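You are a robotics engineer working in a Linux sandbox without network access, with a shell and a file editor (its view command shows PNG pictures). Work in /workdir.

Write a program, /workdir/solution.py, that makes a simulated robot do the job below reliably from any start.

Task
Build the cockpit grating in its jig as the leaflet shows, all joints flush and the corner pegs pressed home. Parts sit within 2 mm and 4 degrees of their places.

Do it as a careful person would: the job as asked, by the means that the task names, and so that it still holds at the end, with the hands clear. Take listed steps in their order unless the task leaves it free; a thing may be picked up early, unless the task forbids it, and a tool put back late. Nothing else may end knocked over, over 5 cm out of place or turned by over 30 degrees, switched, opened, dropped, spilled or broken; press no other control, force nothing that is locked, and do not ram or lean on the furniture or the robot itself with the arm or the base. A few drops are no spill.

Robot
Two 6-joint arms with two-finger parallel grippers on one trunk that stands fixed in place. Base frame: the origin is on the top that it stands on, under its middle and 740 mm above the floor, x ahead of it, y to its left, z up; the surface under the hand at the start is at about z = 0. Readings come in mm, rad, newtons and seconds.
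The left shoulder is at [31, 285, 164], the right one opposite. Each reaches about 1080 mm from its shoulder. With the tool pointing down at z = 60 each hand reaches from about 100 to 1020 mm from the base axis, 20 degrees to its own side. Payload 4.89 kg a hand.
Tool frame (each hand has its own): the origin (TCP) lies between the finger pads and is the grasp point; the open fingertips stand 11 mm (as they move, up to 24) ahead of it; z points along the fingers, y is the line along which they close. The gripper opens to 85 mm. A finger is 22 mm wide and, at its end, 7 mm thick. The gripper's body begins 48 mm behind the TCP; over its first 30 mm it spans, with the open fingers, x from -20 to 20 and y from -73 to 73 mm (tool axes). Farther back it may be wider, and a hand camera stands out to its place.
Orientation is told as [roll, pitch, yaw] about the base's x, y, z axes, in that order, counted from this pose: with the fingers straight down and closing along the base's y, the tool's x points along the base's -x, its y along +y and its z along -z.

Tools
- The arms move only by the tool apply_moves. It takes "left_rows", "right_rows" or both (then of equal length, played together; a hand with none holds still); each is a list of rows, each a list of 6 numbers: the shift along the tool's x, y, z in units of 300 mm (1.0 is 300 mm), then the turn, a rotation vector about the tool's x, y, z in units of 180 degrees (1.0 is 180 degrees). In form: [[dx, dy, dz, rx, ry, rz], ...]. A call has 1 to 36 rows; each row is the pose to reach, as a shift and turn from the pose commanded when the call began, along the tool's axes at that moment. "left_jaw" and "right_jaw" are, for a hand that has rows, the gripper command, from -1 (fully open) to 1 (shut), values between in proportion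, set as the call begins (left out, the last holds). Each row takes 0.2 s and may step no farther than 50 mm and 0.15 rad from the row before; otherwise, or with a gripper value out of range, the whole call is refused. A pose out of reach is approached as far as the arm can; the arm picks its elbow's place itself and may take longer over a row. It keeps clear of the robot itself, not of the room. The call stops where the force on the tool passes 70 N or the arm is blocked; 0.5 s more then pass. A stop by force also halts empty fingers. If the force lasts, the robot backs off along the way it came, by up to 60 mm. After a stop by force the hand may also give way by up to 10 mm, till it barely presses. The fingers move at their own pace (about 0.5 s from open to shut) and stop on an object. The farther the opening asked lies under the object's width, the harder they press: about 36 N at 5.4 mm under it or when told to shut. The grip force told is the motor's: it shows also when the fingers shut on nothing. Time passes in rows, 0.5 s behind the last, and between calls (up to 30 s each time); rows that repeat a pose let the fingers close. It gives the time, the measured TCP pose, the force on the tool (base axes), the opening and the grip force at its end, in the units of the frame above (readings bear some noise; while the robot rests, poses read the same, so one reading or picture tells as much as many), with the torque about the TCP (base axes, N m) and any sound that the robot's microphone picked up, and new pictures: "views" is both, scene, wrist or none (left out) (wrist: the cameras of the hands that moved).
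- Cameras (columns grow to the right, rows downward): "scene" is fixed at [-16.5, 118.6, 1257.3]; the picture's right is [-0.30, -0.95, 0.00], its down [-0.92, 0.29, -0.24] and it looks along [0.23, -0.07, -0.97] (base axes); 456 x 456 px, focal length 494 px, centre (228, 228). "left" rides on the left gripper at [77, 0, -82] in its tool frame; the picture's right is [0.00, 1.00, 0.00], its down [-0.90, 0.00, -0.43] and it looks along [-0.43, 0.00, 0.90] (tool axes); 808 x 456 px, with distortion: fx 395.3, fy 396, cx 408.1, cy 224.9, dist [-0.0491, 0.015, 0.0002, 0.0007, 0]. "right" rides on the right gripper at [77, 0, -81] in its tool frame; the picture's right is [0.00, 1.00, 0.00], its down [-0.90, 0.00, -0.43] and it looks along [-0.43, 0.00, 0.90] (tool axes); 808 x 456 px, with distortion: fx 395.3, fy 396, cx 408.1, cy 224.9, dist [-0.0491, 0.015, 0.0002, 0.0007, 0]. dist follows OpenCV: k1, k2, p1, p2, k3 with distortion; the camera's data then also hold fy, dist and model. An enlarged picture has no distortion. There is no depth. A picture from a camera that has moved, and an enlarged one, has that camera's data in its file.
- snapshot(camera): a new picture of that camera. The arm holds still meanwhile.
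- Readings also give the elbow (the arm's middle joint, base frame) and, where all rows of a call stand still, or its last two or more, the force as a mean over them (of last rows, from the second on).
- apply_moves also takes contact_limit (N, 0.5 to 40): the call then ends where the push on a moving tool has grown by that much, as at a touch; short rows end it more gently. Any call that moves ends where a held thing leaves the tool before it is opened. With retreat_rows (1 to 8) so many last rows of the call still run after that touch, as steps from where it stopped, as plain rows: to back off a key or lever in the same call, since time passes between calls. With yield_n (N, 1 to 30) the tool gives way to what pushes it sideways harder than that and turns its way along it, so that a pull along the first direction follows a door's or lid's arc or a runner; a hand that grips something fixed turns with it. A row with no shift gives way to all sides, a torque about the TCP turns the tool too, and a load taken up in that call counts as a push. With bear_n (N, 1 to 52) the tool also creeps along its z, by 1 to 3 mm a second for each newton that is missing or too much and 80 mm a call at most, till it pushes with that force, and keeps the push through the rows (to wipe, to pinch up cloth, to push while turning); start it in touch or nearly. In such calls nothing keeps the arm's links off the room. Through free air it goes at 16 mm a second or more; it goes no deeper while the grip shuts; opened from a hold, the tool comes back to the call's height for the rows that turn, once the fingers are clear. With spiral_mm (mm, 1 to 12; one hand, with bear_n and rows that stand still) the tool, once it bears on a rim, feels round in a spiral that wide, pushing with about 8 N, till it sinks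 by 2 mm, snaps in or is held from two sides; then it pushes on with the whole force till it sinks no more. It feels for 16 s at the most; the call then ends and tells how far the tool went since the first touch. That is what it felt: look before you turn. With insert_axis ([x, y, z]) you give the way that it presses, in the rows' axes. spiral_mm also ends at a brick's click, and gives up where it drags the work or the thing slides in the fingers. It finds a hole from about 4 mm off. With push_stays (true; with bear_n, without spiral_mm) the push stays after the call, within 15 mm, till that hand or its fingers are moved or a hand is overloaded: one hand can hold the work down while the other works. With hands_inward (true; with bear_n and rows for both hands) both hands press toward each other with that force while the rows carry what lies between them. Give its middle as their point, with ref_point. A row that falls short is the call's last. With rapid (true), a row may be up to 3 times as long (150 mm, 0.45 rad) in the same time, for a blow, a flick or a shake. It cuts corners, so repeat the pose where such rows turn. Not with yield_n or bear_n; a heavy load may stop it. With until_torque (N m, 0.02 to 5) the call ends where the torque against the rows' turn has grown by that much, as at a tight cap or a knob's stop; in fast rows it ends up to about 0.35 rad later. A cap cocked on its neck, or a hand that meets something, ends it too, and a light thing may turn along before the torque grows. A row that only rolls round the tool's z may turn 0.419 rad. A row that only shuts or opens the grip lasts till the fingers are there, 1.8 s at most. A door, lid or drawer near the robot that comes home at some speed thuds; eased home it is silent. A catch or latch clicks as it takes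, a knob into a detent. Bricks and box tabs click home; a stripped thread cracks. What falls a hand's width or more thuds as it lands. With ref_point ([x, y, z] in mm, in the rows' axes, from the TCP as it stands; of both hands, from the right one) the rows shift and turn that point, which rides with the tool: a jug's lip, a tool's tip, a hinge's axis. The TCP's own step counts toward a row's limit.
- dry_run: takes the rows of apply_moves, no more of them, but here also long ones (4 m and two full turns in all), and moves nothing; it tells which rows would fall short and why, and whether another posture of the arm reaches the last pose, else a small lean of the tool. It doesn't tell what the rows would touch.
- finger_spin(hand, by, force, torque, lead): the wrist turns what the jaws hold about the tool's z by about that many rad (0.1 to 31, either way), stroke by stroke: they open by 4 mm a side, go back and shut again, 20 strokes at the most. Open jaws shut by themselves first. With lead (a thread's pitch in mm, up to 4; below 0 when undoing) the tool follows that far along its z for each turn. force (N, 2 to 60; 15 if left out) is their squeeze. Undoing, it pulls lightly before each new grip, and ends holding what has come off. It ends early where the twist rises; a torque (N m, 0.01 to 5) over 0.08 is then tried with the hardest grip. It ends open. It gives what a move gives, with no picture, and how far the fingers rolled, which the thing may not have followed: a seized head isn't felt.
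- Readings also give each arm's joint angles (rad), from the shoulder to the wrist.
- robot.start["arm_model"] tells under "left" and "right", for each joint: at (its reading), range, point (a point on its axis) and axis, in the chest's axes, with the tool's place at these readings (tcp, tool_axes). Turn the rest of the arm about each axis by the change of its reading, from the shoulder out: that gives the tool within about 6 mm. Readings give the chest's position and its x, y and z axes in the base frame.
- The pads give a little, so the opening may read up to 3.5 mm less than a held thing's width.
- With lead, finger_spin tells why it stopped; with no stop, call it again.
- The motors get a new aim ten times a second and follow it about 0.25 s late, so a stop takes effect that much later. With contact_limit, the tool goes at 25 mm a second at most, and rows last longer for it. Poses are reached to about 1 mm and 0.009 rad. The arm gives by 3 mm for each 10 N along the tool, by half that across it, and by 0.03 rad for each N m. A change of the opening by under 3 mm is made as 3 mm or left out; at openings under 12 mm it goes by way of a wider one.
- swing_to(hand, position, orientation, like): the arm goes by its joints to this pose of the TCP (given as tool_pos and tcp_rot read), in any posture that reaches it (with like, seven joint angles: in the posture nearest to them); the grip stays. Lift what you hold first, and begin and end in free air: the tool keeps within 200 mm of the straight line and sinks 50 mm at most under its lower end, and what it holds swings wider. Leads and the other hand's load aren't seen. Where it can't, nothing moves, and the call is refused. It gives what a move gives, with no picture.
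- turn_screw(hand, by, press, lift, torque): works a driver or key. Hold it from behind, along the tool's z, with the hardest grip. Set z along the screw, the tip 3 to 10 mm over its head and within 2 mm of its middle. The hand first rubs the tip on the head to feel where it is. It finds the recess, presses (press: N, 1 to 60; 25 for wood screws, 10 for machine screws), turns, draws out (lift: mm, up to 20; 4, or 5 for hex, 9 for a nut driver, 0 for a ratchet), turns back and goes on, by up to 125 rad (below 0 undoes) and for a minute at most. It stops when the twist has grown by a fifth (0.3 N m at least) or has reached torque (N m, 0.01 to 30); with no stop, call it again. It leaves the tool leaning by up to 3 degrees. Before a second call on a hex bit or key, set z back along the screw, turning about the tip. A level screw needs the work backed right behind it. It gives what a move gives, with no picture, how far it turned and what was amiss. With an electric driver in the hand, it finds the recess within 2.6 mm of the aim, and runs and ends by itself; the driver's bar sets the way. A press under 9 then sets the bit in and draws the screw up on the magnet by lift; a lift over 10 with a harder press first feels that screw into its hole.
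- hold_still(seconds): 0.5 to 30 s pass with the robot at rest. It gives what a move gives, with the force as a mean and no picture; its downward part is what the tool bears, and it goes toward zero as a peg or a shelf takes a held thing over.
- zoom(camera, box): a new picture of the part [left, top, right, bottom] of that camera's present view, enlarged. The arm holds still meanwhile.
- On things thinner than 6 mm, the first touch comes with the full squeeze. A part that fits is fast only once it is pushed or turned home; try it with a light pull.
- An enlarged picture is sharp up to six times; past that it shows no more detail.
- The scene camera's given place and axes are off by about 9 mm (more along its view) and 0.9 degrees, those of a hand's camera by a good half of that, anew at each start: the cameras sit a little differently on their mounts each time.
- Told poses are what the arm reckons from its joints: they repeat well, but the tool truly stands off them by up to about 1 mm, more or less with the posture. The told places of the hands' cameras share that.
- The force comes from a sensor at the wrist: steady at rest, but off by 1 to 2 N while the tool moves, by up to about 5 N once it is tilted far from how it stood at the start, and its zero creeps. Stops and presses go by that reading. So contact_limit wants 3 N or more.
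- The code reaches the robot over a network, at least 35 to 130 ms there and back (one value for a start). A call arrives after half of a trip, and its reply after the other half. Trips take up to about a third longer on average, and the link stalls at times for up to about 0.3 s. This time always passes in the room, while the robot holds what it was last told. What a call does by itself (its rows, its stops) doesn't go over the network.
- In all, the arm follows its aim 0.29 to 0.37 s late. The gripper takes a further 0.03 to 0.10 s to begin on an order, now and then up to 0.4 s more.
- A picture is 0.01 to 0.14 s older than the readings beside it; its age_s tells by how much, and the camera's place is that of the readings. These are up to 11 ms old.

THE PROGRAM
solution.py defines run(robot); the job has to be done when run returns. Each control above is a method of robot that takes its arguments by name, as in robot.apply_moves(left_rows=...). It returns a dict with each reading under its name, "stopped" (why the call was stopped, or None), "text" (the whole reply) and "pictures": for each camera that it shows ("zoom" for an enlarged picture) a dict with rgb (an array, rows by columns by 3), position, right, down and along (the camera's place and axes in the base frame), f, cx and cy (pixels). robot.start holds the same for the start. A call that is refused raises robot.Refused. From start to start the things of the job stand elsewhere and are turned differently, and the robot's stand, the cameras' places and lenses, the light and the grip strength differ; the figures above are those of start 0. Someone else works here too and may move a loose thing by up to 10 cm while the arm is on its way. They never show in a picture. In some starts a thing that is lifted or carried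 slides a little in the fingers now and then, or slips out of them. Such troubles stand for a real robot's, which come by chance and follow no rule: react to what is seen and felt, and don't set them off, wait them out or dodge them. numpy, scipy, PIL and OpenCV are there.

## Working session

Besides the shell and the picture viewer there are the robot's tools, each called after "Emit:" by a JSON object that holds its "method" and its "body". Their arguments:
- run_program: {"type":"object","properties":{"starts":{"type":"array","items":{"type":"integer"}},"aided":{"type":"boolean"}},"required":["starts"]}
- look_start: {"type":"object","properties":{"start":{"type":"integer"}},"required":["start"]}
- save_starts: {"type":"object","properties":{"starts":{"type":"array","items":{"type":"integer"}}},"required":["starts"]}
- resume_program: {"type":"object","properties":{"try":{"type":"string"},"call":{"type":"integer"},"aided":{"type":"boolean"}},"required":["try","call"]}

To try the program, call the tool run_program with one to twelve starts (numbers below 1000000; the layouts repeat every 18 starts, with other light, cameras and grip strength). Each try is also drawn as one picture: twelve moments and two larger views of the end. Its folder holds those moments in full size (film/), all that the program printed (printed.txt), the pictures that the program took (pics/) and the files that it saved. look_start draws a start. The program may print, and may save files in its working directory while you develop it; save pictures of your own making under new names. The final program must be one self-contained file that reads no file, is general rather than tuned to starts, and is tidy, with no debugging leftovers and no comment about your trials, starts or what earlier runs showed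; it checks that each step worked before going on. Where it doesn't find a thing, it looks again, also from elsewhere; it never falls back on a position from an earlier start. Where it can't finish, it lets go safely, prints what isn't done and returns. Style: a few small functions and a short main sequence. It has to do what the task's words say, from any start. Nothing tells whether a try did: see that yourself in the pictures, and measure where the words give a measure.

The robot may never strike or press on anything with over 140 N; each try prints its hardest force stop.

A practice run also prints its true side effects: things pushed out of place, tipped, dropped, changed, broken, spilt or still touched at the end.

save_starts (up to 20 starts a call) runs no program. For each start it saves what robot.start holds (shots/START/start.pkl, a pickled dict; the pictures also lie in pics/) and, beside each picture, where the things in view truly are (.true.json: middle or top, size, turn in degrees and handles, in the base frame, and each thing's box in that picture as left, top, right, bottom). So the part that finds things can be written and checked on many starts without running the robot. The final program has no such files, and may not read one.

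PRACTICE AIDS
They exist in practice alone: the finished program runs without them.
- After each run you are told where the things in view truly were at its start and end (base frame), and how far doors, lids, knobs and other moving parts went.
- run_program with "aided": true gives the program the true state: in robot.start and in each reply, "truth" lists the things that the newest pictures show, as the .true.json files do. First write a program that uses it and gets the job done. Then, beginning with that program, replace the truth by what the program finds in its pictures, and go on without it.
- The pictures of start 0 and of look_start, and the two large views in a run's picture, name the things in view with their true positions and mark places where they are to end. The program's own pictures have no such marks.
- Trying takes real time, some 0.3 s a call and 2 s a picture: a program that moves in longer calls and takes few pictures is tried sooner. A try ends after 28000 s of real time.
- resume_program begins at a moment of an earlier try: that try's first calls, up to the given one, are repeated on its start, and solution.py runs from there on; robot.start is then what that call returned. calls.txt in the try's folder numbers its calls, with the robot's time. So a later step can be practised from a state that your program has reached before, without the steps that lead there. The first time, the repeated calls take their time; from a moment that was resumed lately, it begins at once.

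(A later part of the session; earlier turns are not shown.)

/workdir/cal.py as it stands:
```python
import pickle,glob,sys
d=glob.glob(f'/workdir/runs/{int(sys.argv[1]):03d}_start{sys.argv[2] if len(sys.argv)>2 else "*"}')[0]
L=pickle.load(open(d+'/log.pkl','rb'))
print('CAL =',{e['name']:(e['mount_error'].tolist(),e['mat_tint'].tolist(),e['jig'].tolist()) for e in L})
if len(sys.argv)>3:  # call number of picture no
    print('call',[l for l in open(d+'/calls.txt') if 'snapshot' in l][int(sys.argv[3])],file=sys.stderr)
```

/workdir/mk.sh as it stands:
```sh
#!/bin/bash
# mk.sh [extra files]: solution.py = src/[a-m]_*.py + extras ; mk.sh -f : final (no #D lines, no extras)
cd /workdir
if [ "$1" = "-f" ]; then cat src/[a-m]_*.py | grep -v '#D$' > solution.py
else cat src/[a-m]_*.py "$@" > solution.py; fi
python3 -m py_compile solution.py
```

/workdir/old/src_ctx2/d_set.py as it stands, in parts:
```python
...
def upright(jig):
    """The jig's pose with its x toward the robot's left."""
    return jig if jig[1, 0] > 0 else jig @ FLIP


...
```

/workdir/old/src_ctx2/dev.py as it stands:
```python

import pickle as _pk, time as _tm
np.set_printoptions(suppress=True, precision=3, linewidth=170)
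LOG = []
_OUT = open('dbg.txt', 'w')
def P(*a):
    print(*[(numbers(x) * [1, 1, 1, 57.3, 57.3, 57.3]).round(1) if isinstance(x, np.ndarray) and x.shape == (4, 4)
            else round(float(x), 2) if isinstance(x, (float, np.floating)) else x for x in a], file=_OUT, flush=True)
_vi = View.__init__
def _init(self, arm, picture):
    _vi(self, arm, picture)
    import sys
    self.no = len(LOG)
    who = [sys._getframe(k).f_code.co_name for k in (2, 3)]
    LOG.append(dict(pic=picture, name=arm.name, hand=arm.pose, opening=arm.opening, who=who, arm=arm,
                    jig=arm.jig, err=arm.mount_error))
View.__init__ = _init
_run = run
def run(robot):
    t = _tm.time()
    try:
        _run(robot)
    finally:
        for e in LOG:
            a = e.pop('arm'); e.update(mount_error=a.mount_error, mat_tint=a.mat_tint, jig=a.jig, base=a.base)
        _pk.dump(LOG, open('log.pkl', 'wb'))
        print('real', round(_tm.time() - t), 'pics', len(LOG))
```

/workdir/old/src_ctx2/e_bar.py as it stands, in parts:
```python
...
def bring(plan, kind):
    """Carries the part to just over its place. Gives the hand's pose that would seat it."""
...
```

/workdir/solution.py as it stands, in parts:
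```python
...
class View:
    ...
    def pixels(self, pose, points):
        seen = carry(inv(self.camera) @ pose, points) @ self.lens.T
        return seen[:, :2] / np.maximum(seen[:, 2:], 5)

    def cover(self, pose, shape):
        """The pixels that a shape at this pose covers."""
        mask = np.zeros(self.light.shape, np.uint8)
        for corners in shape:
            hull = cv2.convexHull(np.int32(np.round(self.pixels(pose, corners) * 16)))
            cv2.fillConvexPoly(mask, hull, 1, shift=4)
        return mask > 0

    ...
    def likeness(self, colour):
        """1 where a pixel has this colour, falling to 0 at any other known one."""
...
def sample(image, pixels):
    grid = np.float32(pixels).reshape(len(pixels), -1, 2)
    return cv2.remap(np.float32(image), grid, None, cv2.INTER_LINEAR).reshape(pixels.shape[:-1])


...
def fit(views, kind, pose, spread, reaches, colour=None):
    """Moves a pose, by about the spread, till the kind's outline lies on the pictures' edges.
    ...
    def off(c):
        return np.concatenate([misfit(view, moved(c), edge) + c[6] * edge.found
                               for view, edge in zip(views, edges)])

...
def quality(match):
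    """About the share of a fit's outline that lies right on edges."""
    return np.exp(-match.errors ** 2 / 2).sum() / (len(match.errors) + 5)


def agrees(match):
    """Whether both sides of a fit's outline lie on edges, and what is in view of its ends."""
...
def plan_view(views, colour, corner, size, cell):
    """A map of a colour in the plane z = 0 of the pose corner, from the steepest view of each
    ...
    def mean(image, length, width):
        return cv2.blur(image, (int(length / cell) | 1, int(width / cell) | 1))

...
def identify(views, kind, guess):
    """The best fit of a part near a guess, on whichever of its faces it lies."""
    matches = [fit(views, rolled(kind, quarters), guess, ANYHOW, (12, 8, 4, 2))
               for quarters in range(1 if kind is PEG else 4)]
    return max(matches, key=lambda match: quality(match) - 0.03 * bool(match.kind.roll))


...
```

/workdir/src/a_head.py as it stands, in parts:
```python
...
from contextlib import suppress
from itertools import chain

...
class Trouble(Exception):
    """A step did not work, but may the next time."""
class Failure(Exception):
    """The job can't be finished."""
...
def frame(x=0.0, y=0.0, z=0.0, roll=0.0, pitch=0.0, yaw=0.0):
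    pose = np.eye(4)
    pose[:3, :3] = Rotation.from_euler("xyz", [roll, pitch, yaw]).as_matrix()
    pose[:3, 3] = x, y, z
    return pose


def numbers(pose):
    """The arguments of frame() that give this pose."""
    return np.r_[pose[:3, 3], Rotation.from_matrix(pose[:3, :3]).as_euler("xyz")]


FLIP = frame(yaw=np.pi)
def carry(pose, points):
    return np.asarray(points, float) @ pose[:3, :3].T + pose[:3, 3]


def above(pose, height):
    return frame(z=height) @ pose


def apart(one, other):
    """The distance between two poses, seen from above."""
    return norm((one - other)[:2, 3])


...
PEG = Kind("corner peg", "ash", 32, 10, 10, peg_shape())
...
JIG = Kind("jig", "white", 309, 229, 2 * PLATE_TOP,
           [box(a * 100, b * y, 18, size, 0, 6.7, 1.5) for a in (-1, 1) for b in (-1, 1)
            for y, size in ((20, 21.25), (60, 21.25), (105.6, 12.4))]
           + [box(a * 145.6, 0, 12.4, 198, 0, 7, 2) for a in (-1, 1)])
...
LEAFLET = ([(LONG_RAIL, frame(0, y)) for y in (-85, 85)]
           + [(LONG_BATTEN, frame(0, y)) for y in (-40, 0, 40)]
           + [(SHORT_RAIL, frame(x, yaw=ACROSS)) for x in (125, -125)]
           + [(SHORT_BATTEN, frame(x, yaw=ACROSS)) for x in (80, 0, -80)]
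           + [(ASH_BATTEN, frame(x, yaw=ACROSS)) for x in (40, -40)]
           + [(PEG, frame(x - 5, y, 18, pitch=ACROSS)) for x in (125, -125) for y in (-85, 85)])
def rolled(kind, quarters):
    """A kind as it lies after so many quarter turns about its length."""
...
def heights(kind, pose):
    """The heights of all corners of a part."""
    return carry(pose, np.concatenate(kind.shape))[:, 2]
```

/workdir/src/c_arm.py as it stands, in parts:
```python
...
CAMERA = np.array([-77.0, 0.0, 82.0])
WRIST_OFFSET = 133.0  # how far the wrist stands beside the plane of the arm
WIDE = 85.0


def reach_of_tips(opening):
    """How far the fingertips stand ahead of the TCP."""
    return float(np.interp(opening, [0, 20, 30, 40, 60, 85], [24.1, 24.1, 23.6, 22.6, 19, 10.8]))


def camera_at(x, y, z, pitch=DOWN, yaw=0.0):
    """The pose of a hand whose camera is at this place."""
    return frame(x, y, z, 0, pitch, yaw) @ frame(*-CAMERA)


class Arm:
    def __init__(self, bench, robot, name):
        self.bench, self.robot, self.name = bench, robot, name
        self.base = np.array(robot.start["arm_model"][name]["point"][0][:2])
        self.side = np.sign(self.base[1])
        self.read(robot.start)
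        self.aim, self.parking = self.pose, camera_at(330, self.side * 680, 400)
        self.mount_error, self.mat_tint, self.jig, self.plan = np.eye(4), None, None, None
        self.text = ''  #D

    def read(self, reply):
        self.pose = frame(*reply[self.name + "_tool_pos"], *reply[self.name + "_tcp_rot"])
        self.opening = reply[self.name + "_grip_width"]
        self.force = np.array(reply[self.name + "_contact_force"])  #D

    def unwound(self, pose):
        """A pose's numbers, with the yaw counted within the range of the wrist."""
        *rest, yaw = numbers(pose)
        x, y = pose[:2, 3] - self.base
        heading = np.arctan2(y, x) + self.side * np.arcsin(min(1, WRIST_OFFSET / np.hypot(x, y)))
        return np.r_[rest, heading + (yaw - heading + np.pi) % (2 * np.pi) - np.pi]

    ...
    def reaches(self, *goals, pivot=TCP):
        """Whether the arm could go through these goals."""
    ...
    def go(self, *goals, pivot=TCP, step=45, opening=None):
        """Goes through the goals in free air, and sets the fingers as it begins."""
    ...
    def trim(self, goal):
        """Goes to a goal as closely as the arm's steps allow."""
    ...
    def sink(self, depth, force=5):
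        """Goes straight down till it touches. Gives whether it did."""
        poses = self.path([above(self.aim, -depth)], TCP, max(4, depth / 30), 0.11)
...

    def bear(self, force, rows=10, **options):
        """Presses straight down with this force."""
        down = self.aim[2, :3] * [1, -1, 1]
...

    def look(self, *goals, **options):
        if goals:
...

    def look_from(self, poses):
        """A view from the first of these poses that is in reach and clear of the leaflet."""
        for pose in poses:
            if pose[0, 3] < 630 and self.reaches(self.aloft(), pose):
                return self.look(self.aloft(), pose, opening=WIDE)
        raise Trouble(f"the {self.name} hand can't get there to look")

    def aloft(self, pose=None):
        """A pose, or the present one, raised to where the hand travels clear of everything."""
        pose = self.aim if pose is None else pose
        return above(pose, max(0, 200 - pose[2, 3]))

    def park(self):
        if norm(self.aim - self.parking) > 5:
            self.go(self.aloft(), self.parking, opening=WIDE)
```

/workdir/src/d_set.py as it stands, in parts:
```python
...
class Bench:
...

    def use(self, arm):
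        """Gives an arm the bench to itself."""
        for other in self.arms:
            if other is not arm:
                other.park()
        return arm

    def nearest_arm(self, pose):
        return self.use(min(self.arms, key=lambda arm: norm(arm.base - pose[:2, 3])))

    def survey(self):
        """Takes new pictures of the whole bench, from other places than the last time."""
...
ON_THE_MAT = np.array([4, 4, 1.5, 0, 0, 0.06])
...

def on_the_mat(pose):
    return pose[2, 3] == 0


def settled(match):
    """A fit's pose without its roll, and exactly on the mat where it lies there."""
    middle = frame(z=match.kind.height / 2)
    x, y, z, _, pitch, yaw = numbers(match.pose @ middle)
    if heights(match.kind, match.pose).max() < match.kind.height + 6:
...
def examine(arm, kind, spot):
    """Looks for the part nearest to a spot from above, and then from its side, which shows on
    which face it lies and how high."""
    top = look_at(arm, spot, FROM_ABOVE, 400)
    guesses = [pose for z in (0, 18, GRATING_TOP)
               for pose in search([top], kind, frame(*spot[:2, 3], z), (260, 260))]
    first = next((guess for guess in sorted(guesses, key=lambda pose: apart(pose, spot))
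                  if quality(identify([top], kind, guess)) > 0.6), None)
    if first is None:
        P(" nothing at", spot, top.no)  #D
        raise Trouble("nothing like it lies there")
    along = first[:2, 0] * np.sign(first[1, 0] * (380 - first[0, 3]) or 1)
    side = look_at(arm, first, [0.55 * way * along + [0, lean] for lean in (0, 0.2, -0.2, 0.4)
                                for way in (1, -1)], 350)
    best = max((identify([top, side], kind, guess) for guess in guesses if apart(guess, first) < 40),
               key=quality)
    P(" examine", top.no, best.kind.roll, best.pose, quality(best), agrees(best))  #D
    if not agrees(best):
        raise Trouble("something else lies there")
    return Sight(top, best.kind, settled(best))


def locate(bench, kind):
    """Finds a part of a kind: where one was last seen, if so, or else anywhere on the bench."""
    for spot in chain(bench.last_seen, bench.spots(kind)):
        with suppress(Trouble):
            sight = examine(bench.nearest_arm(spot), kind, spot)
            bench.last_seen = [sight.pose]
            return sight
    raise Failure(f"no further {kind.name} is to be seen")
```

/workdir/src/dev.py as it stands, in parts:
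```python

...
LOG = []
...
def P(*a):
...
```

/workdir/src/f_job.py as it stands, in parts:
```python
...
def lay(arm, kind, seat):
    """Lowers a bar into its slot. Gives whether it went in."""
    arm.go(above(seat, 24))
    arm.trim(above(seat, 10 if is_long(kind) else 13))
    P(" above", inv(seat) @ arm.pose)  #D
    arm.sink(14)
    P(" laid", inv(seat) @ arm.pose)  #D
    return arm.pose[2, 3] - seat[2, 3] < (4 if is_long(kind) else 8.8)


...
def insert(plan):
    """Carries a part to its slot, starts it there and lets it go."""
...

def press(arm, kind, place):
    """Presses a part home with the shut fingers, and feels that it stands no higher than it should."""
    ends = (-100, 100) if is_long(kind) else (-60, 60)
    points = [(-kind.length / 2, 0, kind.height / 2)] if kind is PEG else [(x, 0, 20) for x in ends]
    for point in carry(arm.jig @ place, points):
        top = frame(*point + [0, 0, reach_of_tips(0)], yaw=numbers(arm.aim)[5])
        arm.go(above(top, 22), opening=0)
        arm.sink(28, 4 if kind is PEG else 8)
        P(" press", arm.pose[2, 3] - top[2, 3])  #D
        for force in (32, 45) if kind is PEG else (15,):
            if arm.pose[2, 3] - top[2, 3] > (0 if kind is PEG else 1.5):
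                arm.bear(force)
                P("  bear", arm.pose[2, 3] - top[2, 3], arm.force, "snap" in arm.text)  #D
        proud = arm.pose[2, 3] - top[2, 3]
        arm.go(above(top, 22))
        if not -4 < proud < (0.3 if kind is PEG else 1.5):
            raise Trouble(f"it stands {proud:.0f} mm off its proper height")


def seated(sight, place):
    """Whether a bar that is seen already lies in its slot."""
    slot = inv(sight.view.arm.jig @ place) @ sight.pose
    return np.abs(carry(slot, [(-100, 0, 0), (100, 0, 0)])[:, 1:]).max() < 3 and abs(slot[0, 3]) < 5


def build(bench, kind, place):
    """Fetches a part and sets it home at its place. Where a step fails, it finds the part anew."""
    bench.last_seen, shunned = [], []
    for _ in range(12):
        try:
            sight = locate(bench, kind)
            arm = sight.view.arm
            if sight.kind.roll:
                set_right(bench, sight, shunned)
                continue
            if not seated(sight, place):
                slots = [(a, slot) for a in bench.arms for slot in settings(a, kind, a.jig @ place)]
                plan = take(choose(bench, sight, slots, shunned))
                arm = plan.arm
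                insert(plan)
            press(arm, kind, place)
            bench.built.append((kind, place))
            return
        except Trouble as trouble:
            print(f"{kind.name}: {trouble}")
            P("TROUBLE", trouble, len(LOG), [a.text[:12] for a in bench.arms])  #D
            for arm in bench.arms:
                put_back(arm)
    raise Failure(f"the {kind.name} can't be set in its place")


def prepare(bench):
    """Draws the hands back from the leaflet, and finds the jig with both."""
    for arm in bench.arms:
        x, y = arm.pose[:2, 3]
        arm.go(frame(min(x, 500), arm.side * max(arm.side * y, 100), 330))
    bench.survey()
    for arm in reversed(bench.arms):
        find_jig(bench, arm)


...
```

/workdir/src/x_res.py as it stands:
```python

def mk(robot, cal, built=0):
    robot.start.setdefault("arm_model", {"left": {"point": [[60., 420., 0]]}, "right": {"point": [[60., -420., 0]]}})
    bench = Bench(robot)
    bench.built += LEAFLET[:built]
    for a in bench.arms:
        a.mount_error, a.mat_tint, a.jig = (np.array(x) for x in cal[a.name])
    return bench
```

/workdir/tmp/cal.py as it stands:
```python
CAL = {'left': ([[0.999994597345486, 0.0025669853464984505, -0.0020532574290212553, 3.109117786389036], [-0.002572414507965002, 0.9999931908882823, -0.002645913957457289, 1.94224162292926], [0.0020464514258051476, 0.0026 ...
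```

```bash
cd /workdir && cp -r src old/src_ctx3 && python3 - <<'E'
import re
def sub(f, a, b):
    s=open(f).read(); assert s.count(a)==1, (f,a,s.count(a)); open(f,'w').write(s.replace(a,b))
f='src/c_arm.py'
sub(f,'''WIDE = 85.0
''','''NEAREST = 270.0  # to its own base that an upright hand can come
WIDE = 85.0
''')
sub(f,'''self.aim, self.parking = self.pose, camera_at(330, self.side * 680, 400)''',
 '''self.aim, self.parking = self.pose, frame(100, self.side * 760, 330, yaw=self.side)''')
sub(f,'''            if pose[0, 3] < 630 and self.reaches(self.aloft(), pose):
                return self.look(self.aloft(), pose, opening=WIDE)
        raise Trouble(f"the {self.name} hand can't get there to look")

    def aloft(self, pose=None):
        """A pose, or the present one, raised to where the hand travels clear of everything."""
        pose = self.aim if pose is None else pose
        return above(pose, max(0, 200 - pose[2, 3]))

    def park(self):
        if norm(self.aim - self.parking) > 5:
            self.go(self.aloft(), self.parking, opening=WIDE)
''','''            if pose[0, 3] < 630 and self.reaches(*self.way_to(pose)):
                return self.look(*self.way_to(pose), opening=WIDE)
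        raise Trouble(f"the {self.name} hand can't get there to look")

    def way_to(self, goal):
        """Goals that take the empty hand up, round in front of its base, and down to a goal."""
        ends = [self.unwound(above(pose, max(0, 200 - pose[2, 3]))) for pose in (self.aim, goal)]
        knots = np.linspace(*ends, 2 + int(apart(self.aim, goal) / 150))
        for knot in knots[1:-1]:
            room = np.sqrt(max(0, (NEAREST + 60) ** 2 - (knot[1] - self.base[1]) ** 2))
            knot[0] = max(knot[0], self.base[0] + room)
        return [frame(*knot) for knot in knots] + [goal]

    def park(self):
        if norm(self.aim - self.parking) > 5:
            self.go(*self.way_to(self.parking), opening=WIDE)
''')
f='src/d_set.py'
sub(f,'''    def use(self, arm):
        """Gives an arm the bench to itself."""
        for other in self.arms:
            if other is not arm:
                other.park()
        return arm

    def nearest_arm(self, pose):
        return self.use(min(self.arms, key=lambda arm: norm(arm.base - pose[:2, 3])))
''','''    def other(self, arm):
        return self.arms[arm is self.arms[0]]

    def use(self, arm):
        """Gives an arm the bench to itself."""
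        self.other(arm).park()
        return arm

    def handiest(self, *poses):
        """The arms, the nearer one first, unless one of the poses is too near for it."""
        def trouble(arm):
            nearest = min(norm(arm.base - pose[:2, 3]) for pose in poses)
            return nearest < NEAREST, nearest

        return sorted(self.arms, key=trouble)
''')
sub(f,'''    if not agrees(best):
        raise Trouble("something else lies there")''','''    if not agrees(best) or quality(best) < 0.62:
        raise Trouble("something else lies there")''')
sub(f,'''        with suppress(Trouble):
            sight = examine(bench.nearest_arm(spot), kind, spot)
            bench.last_seen = [sight.pose]
            return sight
''','''        for arm in sorted(bench.arms, key=lambda arm: norm(arm.base - spot[:2, 3])):
            with suppress(Trouble):
                sight = examine(bench.use(arm), kind, spot)
                bench.last_seen = [sight.pose]
                return sight
''')
sub(f,'''def on_the_mat(pose):
    return pose[2, 3] == 0
''','''def on_the_mat(pose):
    return pose[2, 3] == 0


def over_the_jig(arm, pose):
    x, y = np.abs((inv(arm.jig) @ pose)[:2, 3])
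    return x < JIG.length / 2 + 10 and y < JIG.width / 2 + 10
''')
sub(f,'''    first = next((guess for guess in sorted(guesses, key=lambda pose: apart(pose, spot))
                  if quality(identify([top], kind, guess)) > 0.6), None)''','''    guesses.sort(key=lambda pose: apart(pose, spot) - 150 * over_the_jig(arm, pose))
    first = next((guess for guess in guesses if quality(identify([top], kind, guess)) > 0.6), None)''')
E
git status 2>/dev/null | head -1; rm src/e_bar.py
cat > src/e_plan.py <<'E'


# ---------------------------------------------------------------- choosing how to carry a part

CARRY_HEIGHT = 55.0  # of a carried part's underside
PEG_PITCH = -0.38  # a lying peg is taken aslant, so that the hand can stand it up

# a part's pose where it lay, in the hand, and where it is to go
Plan = namedtuple("Plan", "arm kind part held slot")


def is_long(kind):
    return kind.length > 200


def hold(kind, lean, ahead, clear):
    """A part's pose in a hand that leans. The fingers' lowest edge stands clear above the
    part's underside, and has the part's middle ahead of it."""
    edge = frame(11 * np.sign(lean), 0, -reach_of_tips(kind.width), pitch=-lean)
    return edge @ frame(ahead, 0, -clear)


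def holds(kind):
    """Holds to build a part in: one of its ends is in the camera's view, and the fingers stay
    above the bars that it is to cross. A bar on the wrong face leaves room for the other hand."""
    if kind is PEG:
        return [hold(kind, PEG_PITCH, kind.length / 2 + 2, 0.7)]
    clear = kind.height - (15 if is_long(kind) else 6)
    return [hold(kind, 0, kind.length / 2 - end, clear)
            for end in ((68, 39) if kind.roll else (68, 39, kind.length - 38, 13))]


def loose_holds(kind):
    """Holds that only serve to take a part out of an awkward place."""
    spots, clear = ([0], 0.7) if kind is PEG else (range(39 - kind.length // 2, kind.length // 2 - 38, 40), 5)
    return [hold(kind, lean, ahead, clear) for lean in (0, 0.4, 0.8) for ahead in spots]


def settings(arm, kind, place):
    """The poses to which an arm may bring a part: to its place in the jig, either way round,
    or, if it is on the wrong face, half tipped over to meet the other hand."""
    if kind.roll:
        meeting = frame(arm.jig[0, 3], 0, 130, roll=-arm.side * np.pi / 4)
        return [meeting @ turn for turn, quarters in ((np.eye(4), -arm.side), (FLIP, arm.side))
                if (kind.roll + quarters) % 4 != 2]
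    slot = arm.jig @ place
    if kind is not PEG:
        return [slot, slot @ FLIP]
    middle = carry(slot, [0, 0, kind.height / 2])
    outward = np.arctan2(*(middle[:2] - arm.base)[::-1])
    return [frame(*middle, 0, np.pi / 2, yaw) @ frame(z=-kind.height / 2)
            for yaw in np.radians([90, -90, 120, -120]) if np.cos(yaw - outward) > -0.3]


def route(plan, start):
    """The hand's poses that carry the part from a start to over its slot. It turns only abreast
    of the jig, midway between the robot and the leaflet, with a bar level or else the hand upright."""
    ends = [above(pose, max(15, CARRY_HEIGHT - heights(plan.kind, pose).min()))
            for pose in (start, plan.slot)]
    lean = 0 if plan.kind is PEG else -numbers(plan.held)[4]
    hands = [pose @ inv(plan.held) for pose in ends]
    abreast = [frame(plan.arm.jig[0, 3], pose[1, 3], max(end[2, 3] for end in ends),
                     0, lean, numbers(hand)[5]) @ frame(*-plan.held[:3, 3])
               for pose, hand in zip(ends, hands)]
    return [hands[0], *abreast, hands[1]]


def crowding(sight, plan):
    """The share of the fingers' room beside a part on the mat that something else takes up."""
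    view, kind = sight.view, sight.kind
    taken = (view.likeness("mat") < 0.5) & ~view.cover(sight.pose, kind.shape) & view.clear("mat")
    along = carry(inv(plan.held), [0, 0, -reach_of_tips(kind.width)])[0]
    points = [(along + x, side * (kind.width / 2 + y), kind.height / 2)
              for x in range(-12, 13, 4) for y in range(3, 14, 2) for side in (-1, 1)]
    return sample(taken, view.pixels(plan.part, points)).mean() * on_the_mat(plan.part)


def feasible(plan):
    """Whether the arm reaches all of a plan, and grips without leaning out toward the leaflet."""
    arm, grip = plan.arm, plan.part @ inv(plan.held)
    farthest = carry(grip, [CAMERA, (0, 0, 200)])[:, 0].max()
    return farthest < max(grip[0, 3] + 30, arm.jig[0, 3] + 150) and arm.bench.use(arm).reaches(
        *arm.way_to(grip), *route(plan, plan.part), plan.slot @ inv(plan.held), pivot=plan.held[:3, 3])


def choose(sight, options, shunned, tolerance):
    """The best feasible plan, or None. Options gives the holds and slots for an arm and a kind.
    It grips where the fingers have room, and away from the shunned spots, which were tried before."""
    def doubt(plan):
        grip = plan.part @ inv(plan.held)
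        return 20 * crowding(sight, plan) + 3 * sum(apart(grip, spot) < 6 for spot in shunned)

    def effort(plan):
        grip, seat = (plan.arm.unwound(pose @ inv(plan.held)) for pose in (plan.part, plan.slot))
        return (abs(plan.held[0, 3]) / 40 + (plan.arm is not sight.view.arm) / 2 + 3 * abs(grip[4])
                + abs(grip[5]) / 10 + abs(grip[5] - seat[5]) / 15)

    ways = (sight.kind, sight.pose), (rolled(sight.kind, 2 * sight.kind.roll), sight.pose @ FLIP)
    plans = [Plan(arm, kind, part, held, slot) for arm in sight.view.arm.bench.arms
             for kind, part in ways for held, slot in product(*options(arm, kind))]
    for plan in sorted(plans, key=lambda plan: doubt(plan) + effort(plan)):
        if doubt(plan) < tolerance and feasible(plan):
            P(" plan", plan.arm.name, plan.part, plan.held[0, 3], numbers(plan.held)[4], "doubt", doubt(plan), "slot", plan.slot @ inv(plan.held))  #D
            shunned.append(plan.part @ inv(plan.held))
            return plan
    return None


def spare_places(bench):
    """Places for a part in the free lanes abreast of the jig, next to it on either side."""
    bench.survey()
    x, y = bench.arms[0].jig[:2, 3]
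    bare = (plan_view(bench.views, "mat", frame(x - 150, y - 750), (60, 300), 5) > 0.5).mean(axis=1)
    lanes = 5 * np.flatnonzero(np.convolve(bare > 0.95, np.ones(21), "same") == 21) - 750
    nearest = [min(side, key=abs) for side in (lanes[lanes < 0], lanes[lanes > 0]) if len(side)]
    P(" spare", nearest)  #D
    return [frame(x, y + lane) @ turn for lane in nearest for turn in (np.eye(4), FLIP)]
E
cat > src/f_take.py <<'E'


# ---------------------------------------------------------------- taking and carrying a part

def close_on(plan):
    """Shuts the fingers, and checks that the part is between them."""
    arm = plan.arm
    arm.plan = plan
    arm.go(opening=0)
    arm.go()
    P(" grip", arm.opening, arm.force)  #D
    if not plan.kind.width - 3.5 < arm.opening < plan.kind.width + 1.2:
        let_go(arm)
        raise Trouble("the fingers did not close on it")
    return plan


def take(plan):
    """Grips the part. Gives the plan with the part's pose and hold as they came out."""
    arm, kind, part = plan.arm, plan.kind, plan.part
    arm.go(*arm.way_to(above(part @ inv(plan.held), 45)),
           opening=kind.width + (8 if on_the_mat(part) else 14))
    match = fit([arm.look()], kind, part, ON_THE_MAT, (12, 6, 3, 2))
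    P(" hover", inv(part) @ match.pose, quality(match), agrees(match), len(LOG) - 1)  #D
    if agrees(match):
        part = above(match.pose, part[2, 3] - match.pose[2, 3])
    elif on_the_mat(part):
        raise Trouble("it is no longer where it was seen")
    grip = part @ inv(plan.held)
    arm.trim(above(grip, 18))
    arm.sink(arm.pose[2, 3] - grip[2, 3], 6)
    held = inv(arm.pose) @ part
    P(" sunk", inv(plan.held) @ held)  #D
    if arm.pose[2, 3] - grip[2, 3] > (10 if is_long(kind) else 2):
        raise Trouble("the fingers find no room beside it")
    held = frame(held[0, 3], 0, held[2, 3], pitch=numbers(held)[4])
    return close_on(plan._replace(part=arm.pose @ held, held=held))


def haul(plan):
    plan.arm.go(*route(plan, plan.arm.aim @ plan.held), pivot=plan.held[:3, 3], step=35)


def holding(arm):
    return arm.plan is not None and arm.opening > 5


def let_go(arm):
    """Opens the fingers and draws them off. The part is to be looked for where it was held."""
    plan, arm.plan = arm.plan, None
    arm.bench.last_seen = [arm.pose @ plan.held]
    arm.go(opening=max(arm.opening, plan.kind.width) + 8)
    arm.go(above(arm.aim, 45) if plan.kind is PEG else arm.aim @ frame(z=45))


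def set_down(plan):
    """Carries the part to a slot on the mat and leaves it there."""
    haul(plan)
    plan.arm.go(above(plan.slot @ inv(plan.held), 15))
    plan.arm.sink(20)
    let_go(plan.arm)


def put_back(arm):
    """Empties a hand: a part that it still holds goes back to where it lay, or else straight down."""
    if holding(arm):
        try:
            set_down(arm.plan._replace(slot=arm.plan.part))
        except Trouble:
            if holding(arm):
                arm.sink(160)
    if arm.plan:
        let_go(arm)


def shift(bench, sight, shunned):
    """Takes a part from where it lies awkwardly to a free place beside the jig."""
    slots = spare_places(bench)
    plan = choose(sight, lambda arm, kind: (loose_holds(kind), slots), shunned, np.inf)
    if plan is None:
        raise Trouble("neither arm reaches it")
    set_down(take(plan))


def hand_over(plan, place):
    """Passes a bar to the other hand, which grips its other two faces and so turns it by a
    quarter. Gives that hand's plan."""
    giver, taker = plan.arm, plan.arm.bench.other(plan.arm)
    haul(plan)
    middle = giver.pose @ plan.held @ frame(z=plan.kind.height / 2)
    quarters = int(np.sign(numbers(middle)[3]))
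    kind = rolled(plan.kind, quarters)
    kind = rolled(kind, 2 * kind.roll)
    part = middle @ frame(roll=-quarters * np.pi / 2) @ FLIP @ frame(z=-kind.height / 2)
    held = holds(kind)[not is_long(kind)]
    grip = taker.jig @ inv(giver.jig) @ part @ inv(held)
    taker.go(*taker.way_to(grip @ frame(z=60)), opening=kind.width + 16)
    taker.trim(grip)
    P(" meet", giver.pose, taker.pose, taker.force)  #D
    taken = close_on(plan._replace(arm=taker, kind=kind, held=held))
    let_go(giver)
    giver.park()
    for slot in settings(taker, kind, place):
        taken = taken._replace(slot=slot)
        if taker.reaches(*route(taken, taker.aim @ held), slot @ inv(held), pivot=held[:3, 3]):
            return taken
    raise Trouble("the other arm does not reach its place")
E
git mv 2>/dev/null; mv src/f_job.py src/g_job.py; python3 - <<'E'
def sub(f, a, b):
    s=open(f).read(); assert s.count(a)==1, (f,a,s.count(a)); open(f,'w').write(s.replace(a,b))
sub('src/a_head.py','from itertools import chain','from itertools import chain, product')
f='src/g_job.py'
sub(f,'''    """Lowers a bar into its slot. Gives whether it went in."""''','''    """Lowers a bar into the mouth of its slot. Gives whether nothing was in the way."""''')
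sub(f,'''< (4 if is_long(kind) else 8.8)''','''< (8.5 if is_long(kind) else 12)''')
s=open(f).read()
a=s.index('def press('); b=s.index('def seated(')
s=s[:a]+'''def press(bench, kind, place):
    """Presses a part home with the shut fingers, and feels that it stands no higher than it should."""
    ends = (-100, 100) if is_long(kind) else (-60, 60)
    points = [(-kind.length / 2, 0, kind.height / 2)] if kind is PEG else [(x, 0, 20) for x in ends]
    arm = bench.use(bench.handiest(*(bench.arms[0].jig @ place @ frame(*p) for p in points))[0])
    for point in carry(arm.jig @ place, points):
        top = frame(*point + [0, 0, reach_of_tips(0)], yaw=numbers(arm.aim)[5])
        arm.go(*arm.way_to(above(top, 22)) if apart(arm.aim, top) > 250 else [above(top, 22)], opening=0)
        arm.sink(28, 4 if kind is PEG else 8)
        P(" press", arm.pose[2, 3] - top[2, 3])  #D
        for force in (32, 45) if kind is PEG else (15, 30):
            if arm.pose[2, 3] - top[2, 3] > (0 if kind is PEG else 1.0):
                arm.bear(force)
                P("  bear", arm.pose[2, 3] - top[2, 3], arm.force, "snap" in arm.text)  #D
        proud = arm.pose[2, 3] - top[2, 3]
        arm.go(above(top, 22))
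        if not -4 < proud < (0.3 if kind is PEG else 1.0):
            raise Trouble(f"it stands {proud:.0f} mm off its proper height")


'''+s[b:]
a=s.index('def build('); b=s.index('def prepare(')
s=s[:a]+'''def bring(bench, kind, place, shunned):
    """Finds a part and takes it to its place. Gives False if it only got it part of the way."""
    sight = locate(bench, kind)
    if seated(sight, place):
        return True
    plan = choose(sight, lambda arm, kind: (holds(kind), settings(arm, kind, place)), shunned, 6)
    if plan is None:
        shift(bench, sight, shunned)
        return False
    plan = take(plan)
    while plan.kind.roll:
        plan = hand_over(plan, place)
    insert(plan)
    return True


def build(bench, kind, place):
    """Sets a part home at its place. Where a step fails, it finds the part anew."""
    bench.last_seen, shunned = [], []
    for _ in range(12):
        try:
            if bring(bench, kind, place, shunned):
                press(bench, kind, place)
                bench.built.append((kind, place))
                return
        except Trouble as trouble:
            print(f"{kind.name}: {trouble}")
            P("TROUBLE", trouble, len(LOG), [a.text[:12] for a in bench.arms])  #D
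            for arm in bench.arms:
                put_back(arm)
    raise Failure(f"the {kind.name} can't be set in its place")


'''+s[b:]
s=s.replace('''    return np.abs(carry(slot, [(-100, 0, 0), (100, 0, 0)])[:, 1:]).max() < 3 and abs(slot[0, 3]) < 5''',
'''    off = np.abs(carry(slot, [(-100, 0, 0), (100, 0, 0)])[:, 1:]).max()
    return not sight.kind.roll and off < 3 and abs(slot[0, 3]) < 5''')
open(f,'w').write(s)
E
./mk.sh src/dev.py && grep -n "aloft\|nearest_arm" solution.py
```

```text
(no output)
```

```bash
cd /workdir && python3 - <<'E'
def sub(f, a, b):
    s=open(f).read(); assert s.count(a)==1, (f,a,s.count(a)); open(f,'w').write(s.replace(a,b))
f='src/f_take.py'
sub(f,'''def haul(plan):
    plan.arm.go(*route(plan, plan.arm.aim @ plan.held), pivot=plan.held[:3, 3], step=35)
''','''def haul(plan):
    arm = plan.arm.bench.use(plan.arm)
    arm.go(*route(plan, arm.aim @ plan.held), pivot=plan.held[:3, 3], step=35)
''')
sub(f,'''    if holding(arm):
        try:''','''    if holding(arm) and not holding(arm.bench.other(arm)):
        try:''')
E
cat > tmp/x.py <<'E'
def run(robot):
    bench = mk(robot, CAL, 7)
    for a in bench.arms: a.park()
    kind, place = LEAFLET[7]
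    sight = None
    bench.hints[kind.name] = [frame(452,-218)]
    build(bench, kind, place)
    bench.arms[0].look(); bench.arms[1].look()
E
python3 cal.py 23 3 > tmp/cal.py; ./mk.sh src/x_res.py tmp/cal.py tmp/x.py src/dev.py
```

```text
(no output)
```

Emit:
{"method": "resume_program", "body": {"try": "runs/023_start3", "call": 322}}

```text
start 3: the program ran to its end; ended at 604 s after 44 calls; force stops 0; side effects: none; picture: runs/029_start3/film.png
truly, at the start (base frame, mm): long frame rail middle [310.0, 446.0, 10.0], turned 9.0 degrees; long frame rail middle [275.0, 527.0, 10.0], turned -1.0 degrees; long batten middle [392.0, 577.0, 10.0], turned -3.0 degrees; long batten middle [394.0, 634.0, 10.0], turned -3.0 degrees; long batten middle [257.0, 777.0, 10.0], turned -4.0 degrees; short frame rail middle [168.0, 237.0, 10.0], turned 77.0 degrees; short frame rail middle [351.0, 49.0, 10.0], turned -4.0 degrees; short batten middle [352.0, -46.0, 10.0], turned 4.0 degrees; ash batten middle [179.0, -197.0, 10.0], turned 6.0 degrees; short batten middle [257.0, -97.0, 10.0], turned -173.0 degrees; ash batten middle [264.0, -150.0, 10.0], turned 0.0 degrees; short batten middle [476.0, -209.0, 10.0], turned 170.0 degrees; corner peg middle [425.0, -100.0, 5.0], turned -101.0 degrees; corner peg middle [505.0, -155.0, 5.0], turned -72.0 degrees; corner peg middle [213.0, 83.0, 5.0], turned -137.0 degrees; corner peg middle [559.0, -153.0, 5.0], turned -80.0 degrees
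truly, at the end (base frame, mm): long frame rail middle [480.0, 250.0, 25.0], turned -90.0 degrees; long frame rail middle [310.0, 250.0, 25.0], turned -90.0 degrees; long batten middle [395.0, 250.0, 25.0], turned -90.0 degrees; long batten middle [355.0, 250.0, 25.0], turned -90.0 degrees; long batten middle [435.0, 250.0, 25.0], turned -90.0 degrees; short frame rail middle [395.0, 125.0, 25.0], turned 0.0 degrees; short frame rail middle [395.0, 375.0, 25.0], turned 0.0 degrees; short batten middle [352.0, -46.0, 10.0], turned 4.0 degrees; ash batten middle [179.0, -197.0, 10.0], turned 6.0 degrees; short batten middle [257.0, -97.0, 10.0], turned -173.0 degrees; ash batten middle [264.0, -150.0, 10.0], turned 0.0 degrees; short batten middle [395.0, 330.0, 25.0], turned 0.0 degrees; corner peg middle [425.0, -100.0, 5.0], turned -101.0 degrees; corner peg middle [505.0, -155.0, 5.0], turned -72.0 degrees; corner peg middle [213.0, 83.0, 5.0], turned -137.0 degrees; corner peg middle [559.0, -153.0, 5.0], turned -80.0 degrees
real 33 pics 6
```

```bash
cd /workdir && cat runs/029_start3/dbg.txt | cut -c1-200
```

```text
 hints short batten [ 452. -218.]
 examine 0 3 [ 451.9 -218.1   -0.7    3.2   -0.1   -8.2] 0.93 True
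 plan right [ 451.8 -218.6    0.     0.     0.    -8.2] 31.0 0.0 doubt 0.0 slot [365.3 -25.5 155.5  45.    0.    0. ]
 hover [-0.5  0.3  0.2  0.   0.   0.1] 0.88 True 2
 sunk [ 0.1  0.2 -0.   0.   0.   0.1]
 grip 20.1 [-0.2 -0.4  1.4]
 meet [364.8 -25.6 171.   45.2   0.3   0. ] [ 455.3   12.8  171.5   44.9   -0.3 -179.9] [ 1.9 -2.3  3.3]
 grip 18.0 [ 2.1 -1.3  3.1]
  dry left  row 10 (row 10: joint 6 at its end (1 is at the shoulder); short by 25.0 mm and 1.239 rad; another posture of the arm reac
 inhand [ 1.8 -0.6  0.4  0.   0.5  0. ] 0.86 True 37 3
 above [-0.2 -0.1 13.3  0.2 -0.1 -0.1]
 laid [ 0.5  0.1  7.1  0.2 -0.2  0. ]
 press -0.24
 press -0.34
```

View /workdir/runs/029_start3/film.png

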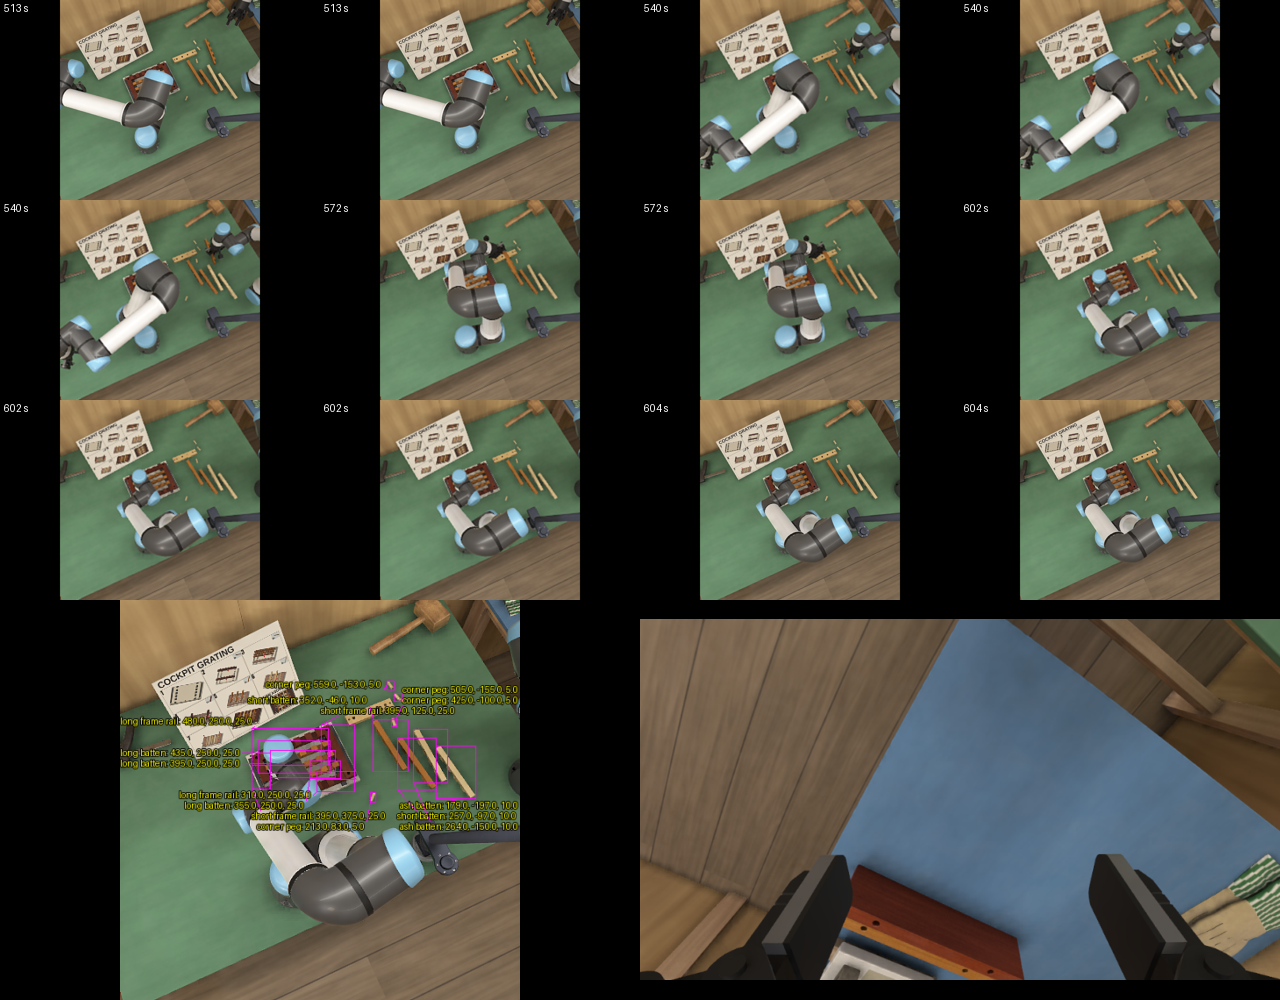

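```bash
cd /workdir
cat > sm.sh <<'E'
#!/bin/bash
# sm.sh RUN : summary of each start's dbg
for d in /workdir/runs/$(printf %03d $1)_start*; do echo "== ${d##*/} $(grep -h '^cal left' $d/dbg.txt | sed 's/.*\] \[/[/' | cut -c1-18) $(tail -2 $d/printed.txt | head -1 | cut -c1-110)"
awk '/^(long|short|ash|corner)/{part=$1" "$2; n++} /TROUBLE|spare|meet/{print "  #" n, part, substr($0,1,100)}' $d/dbg.txt | sed 's/ \[.time.*//' | cut -c1-125; done
E
chmod +x sm.sh; ./mk.sh src/dev.py
```

```text
(no output)
```

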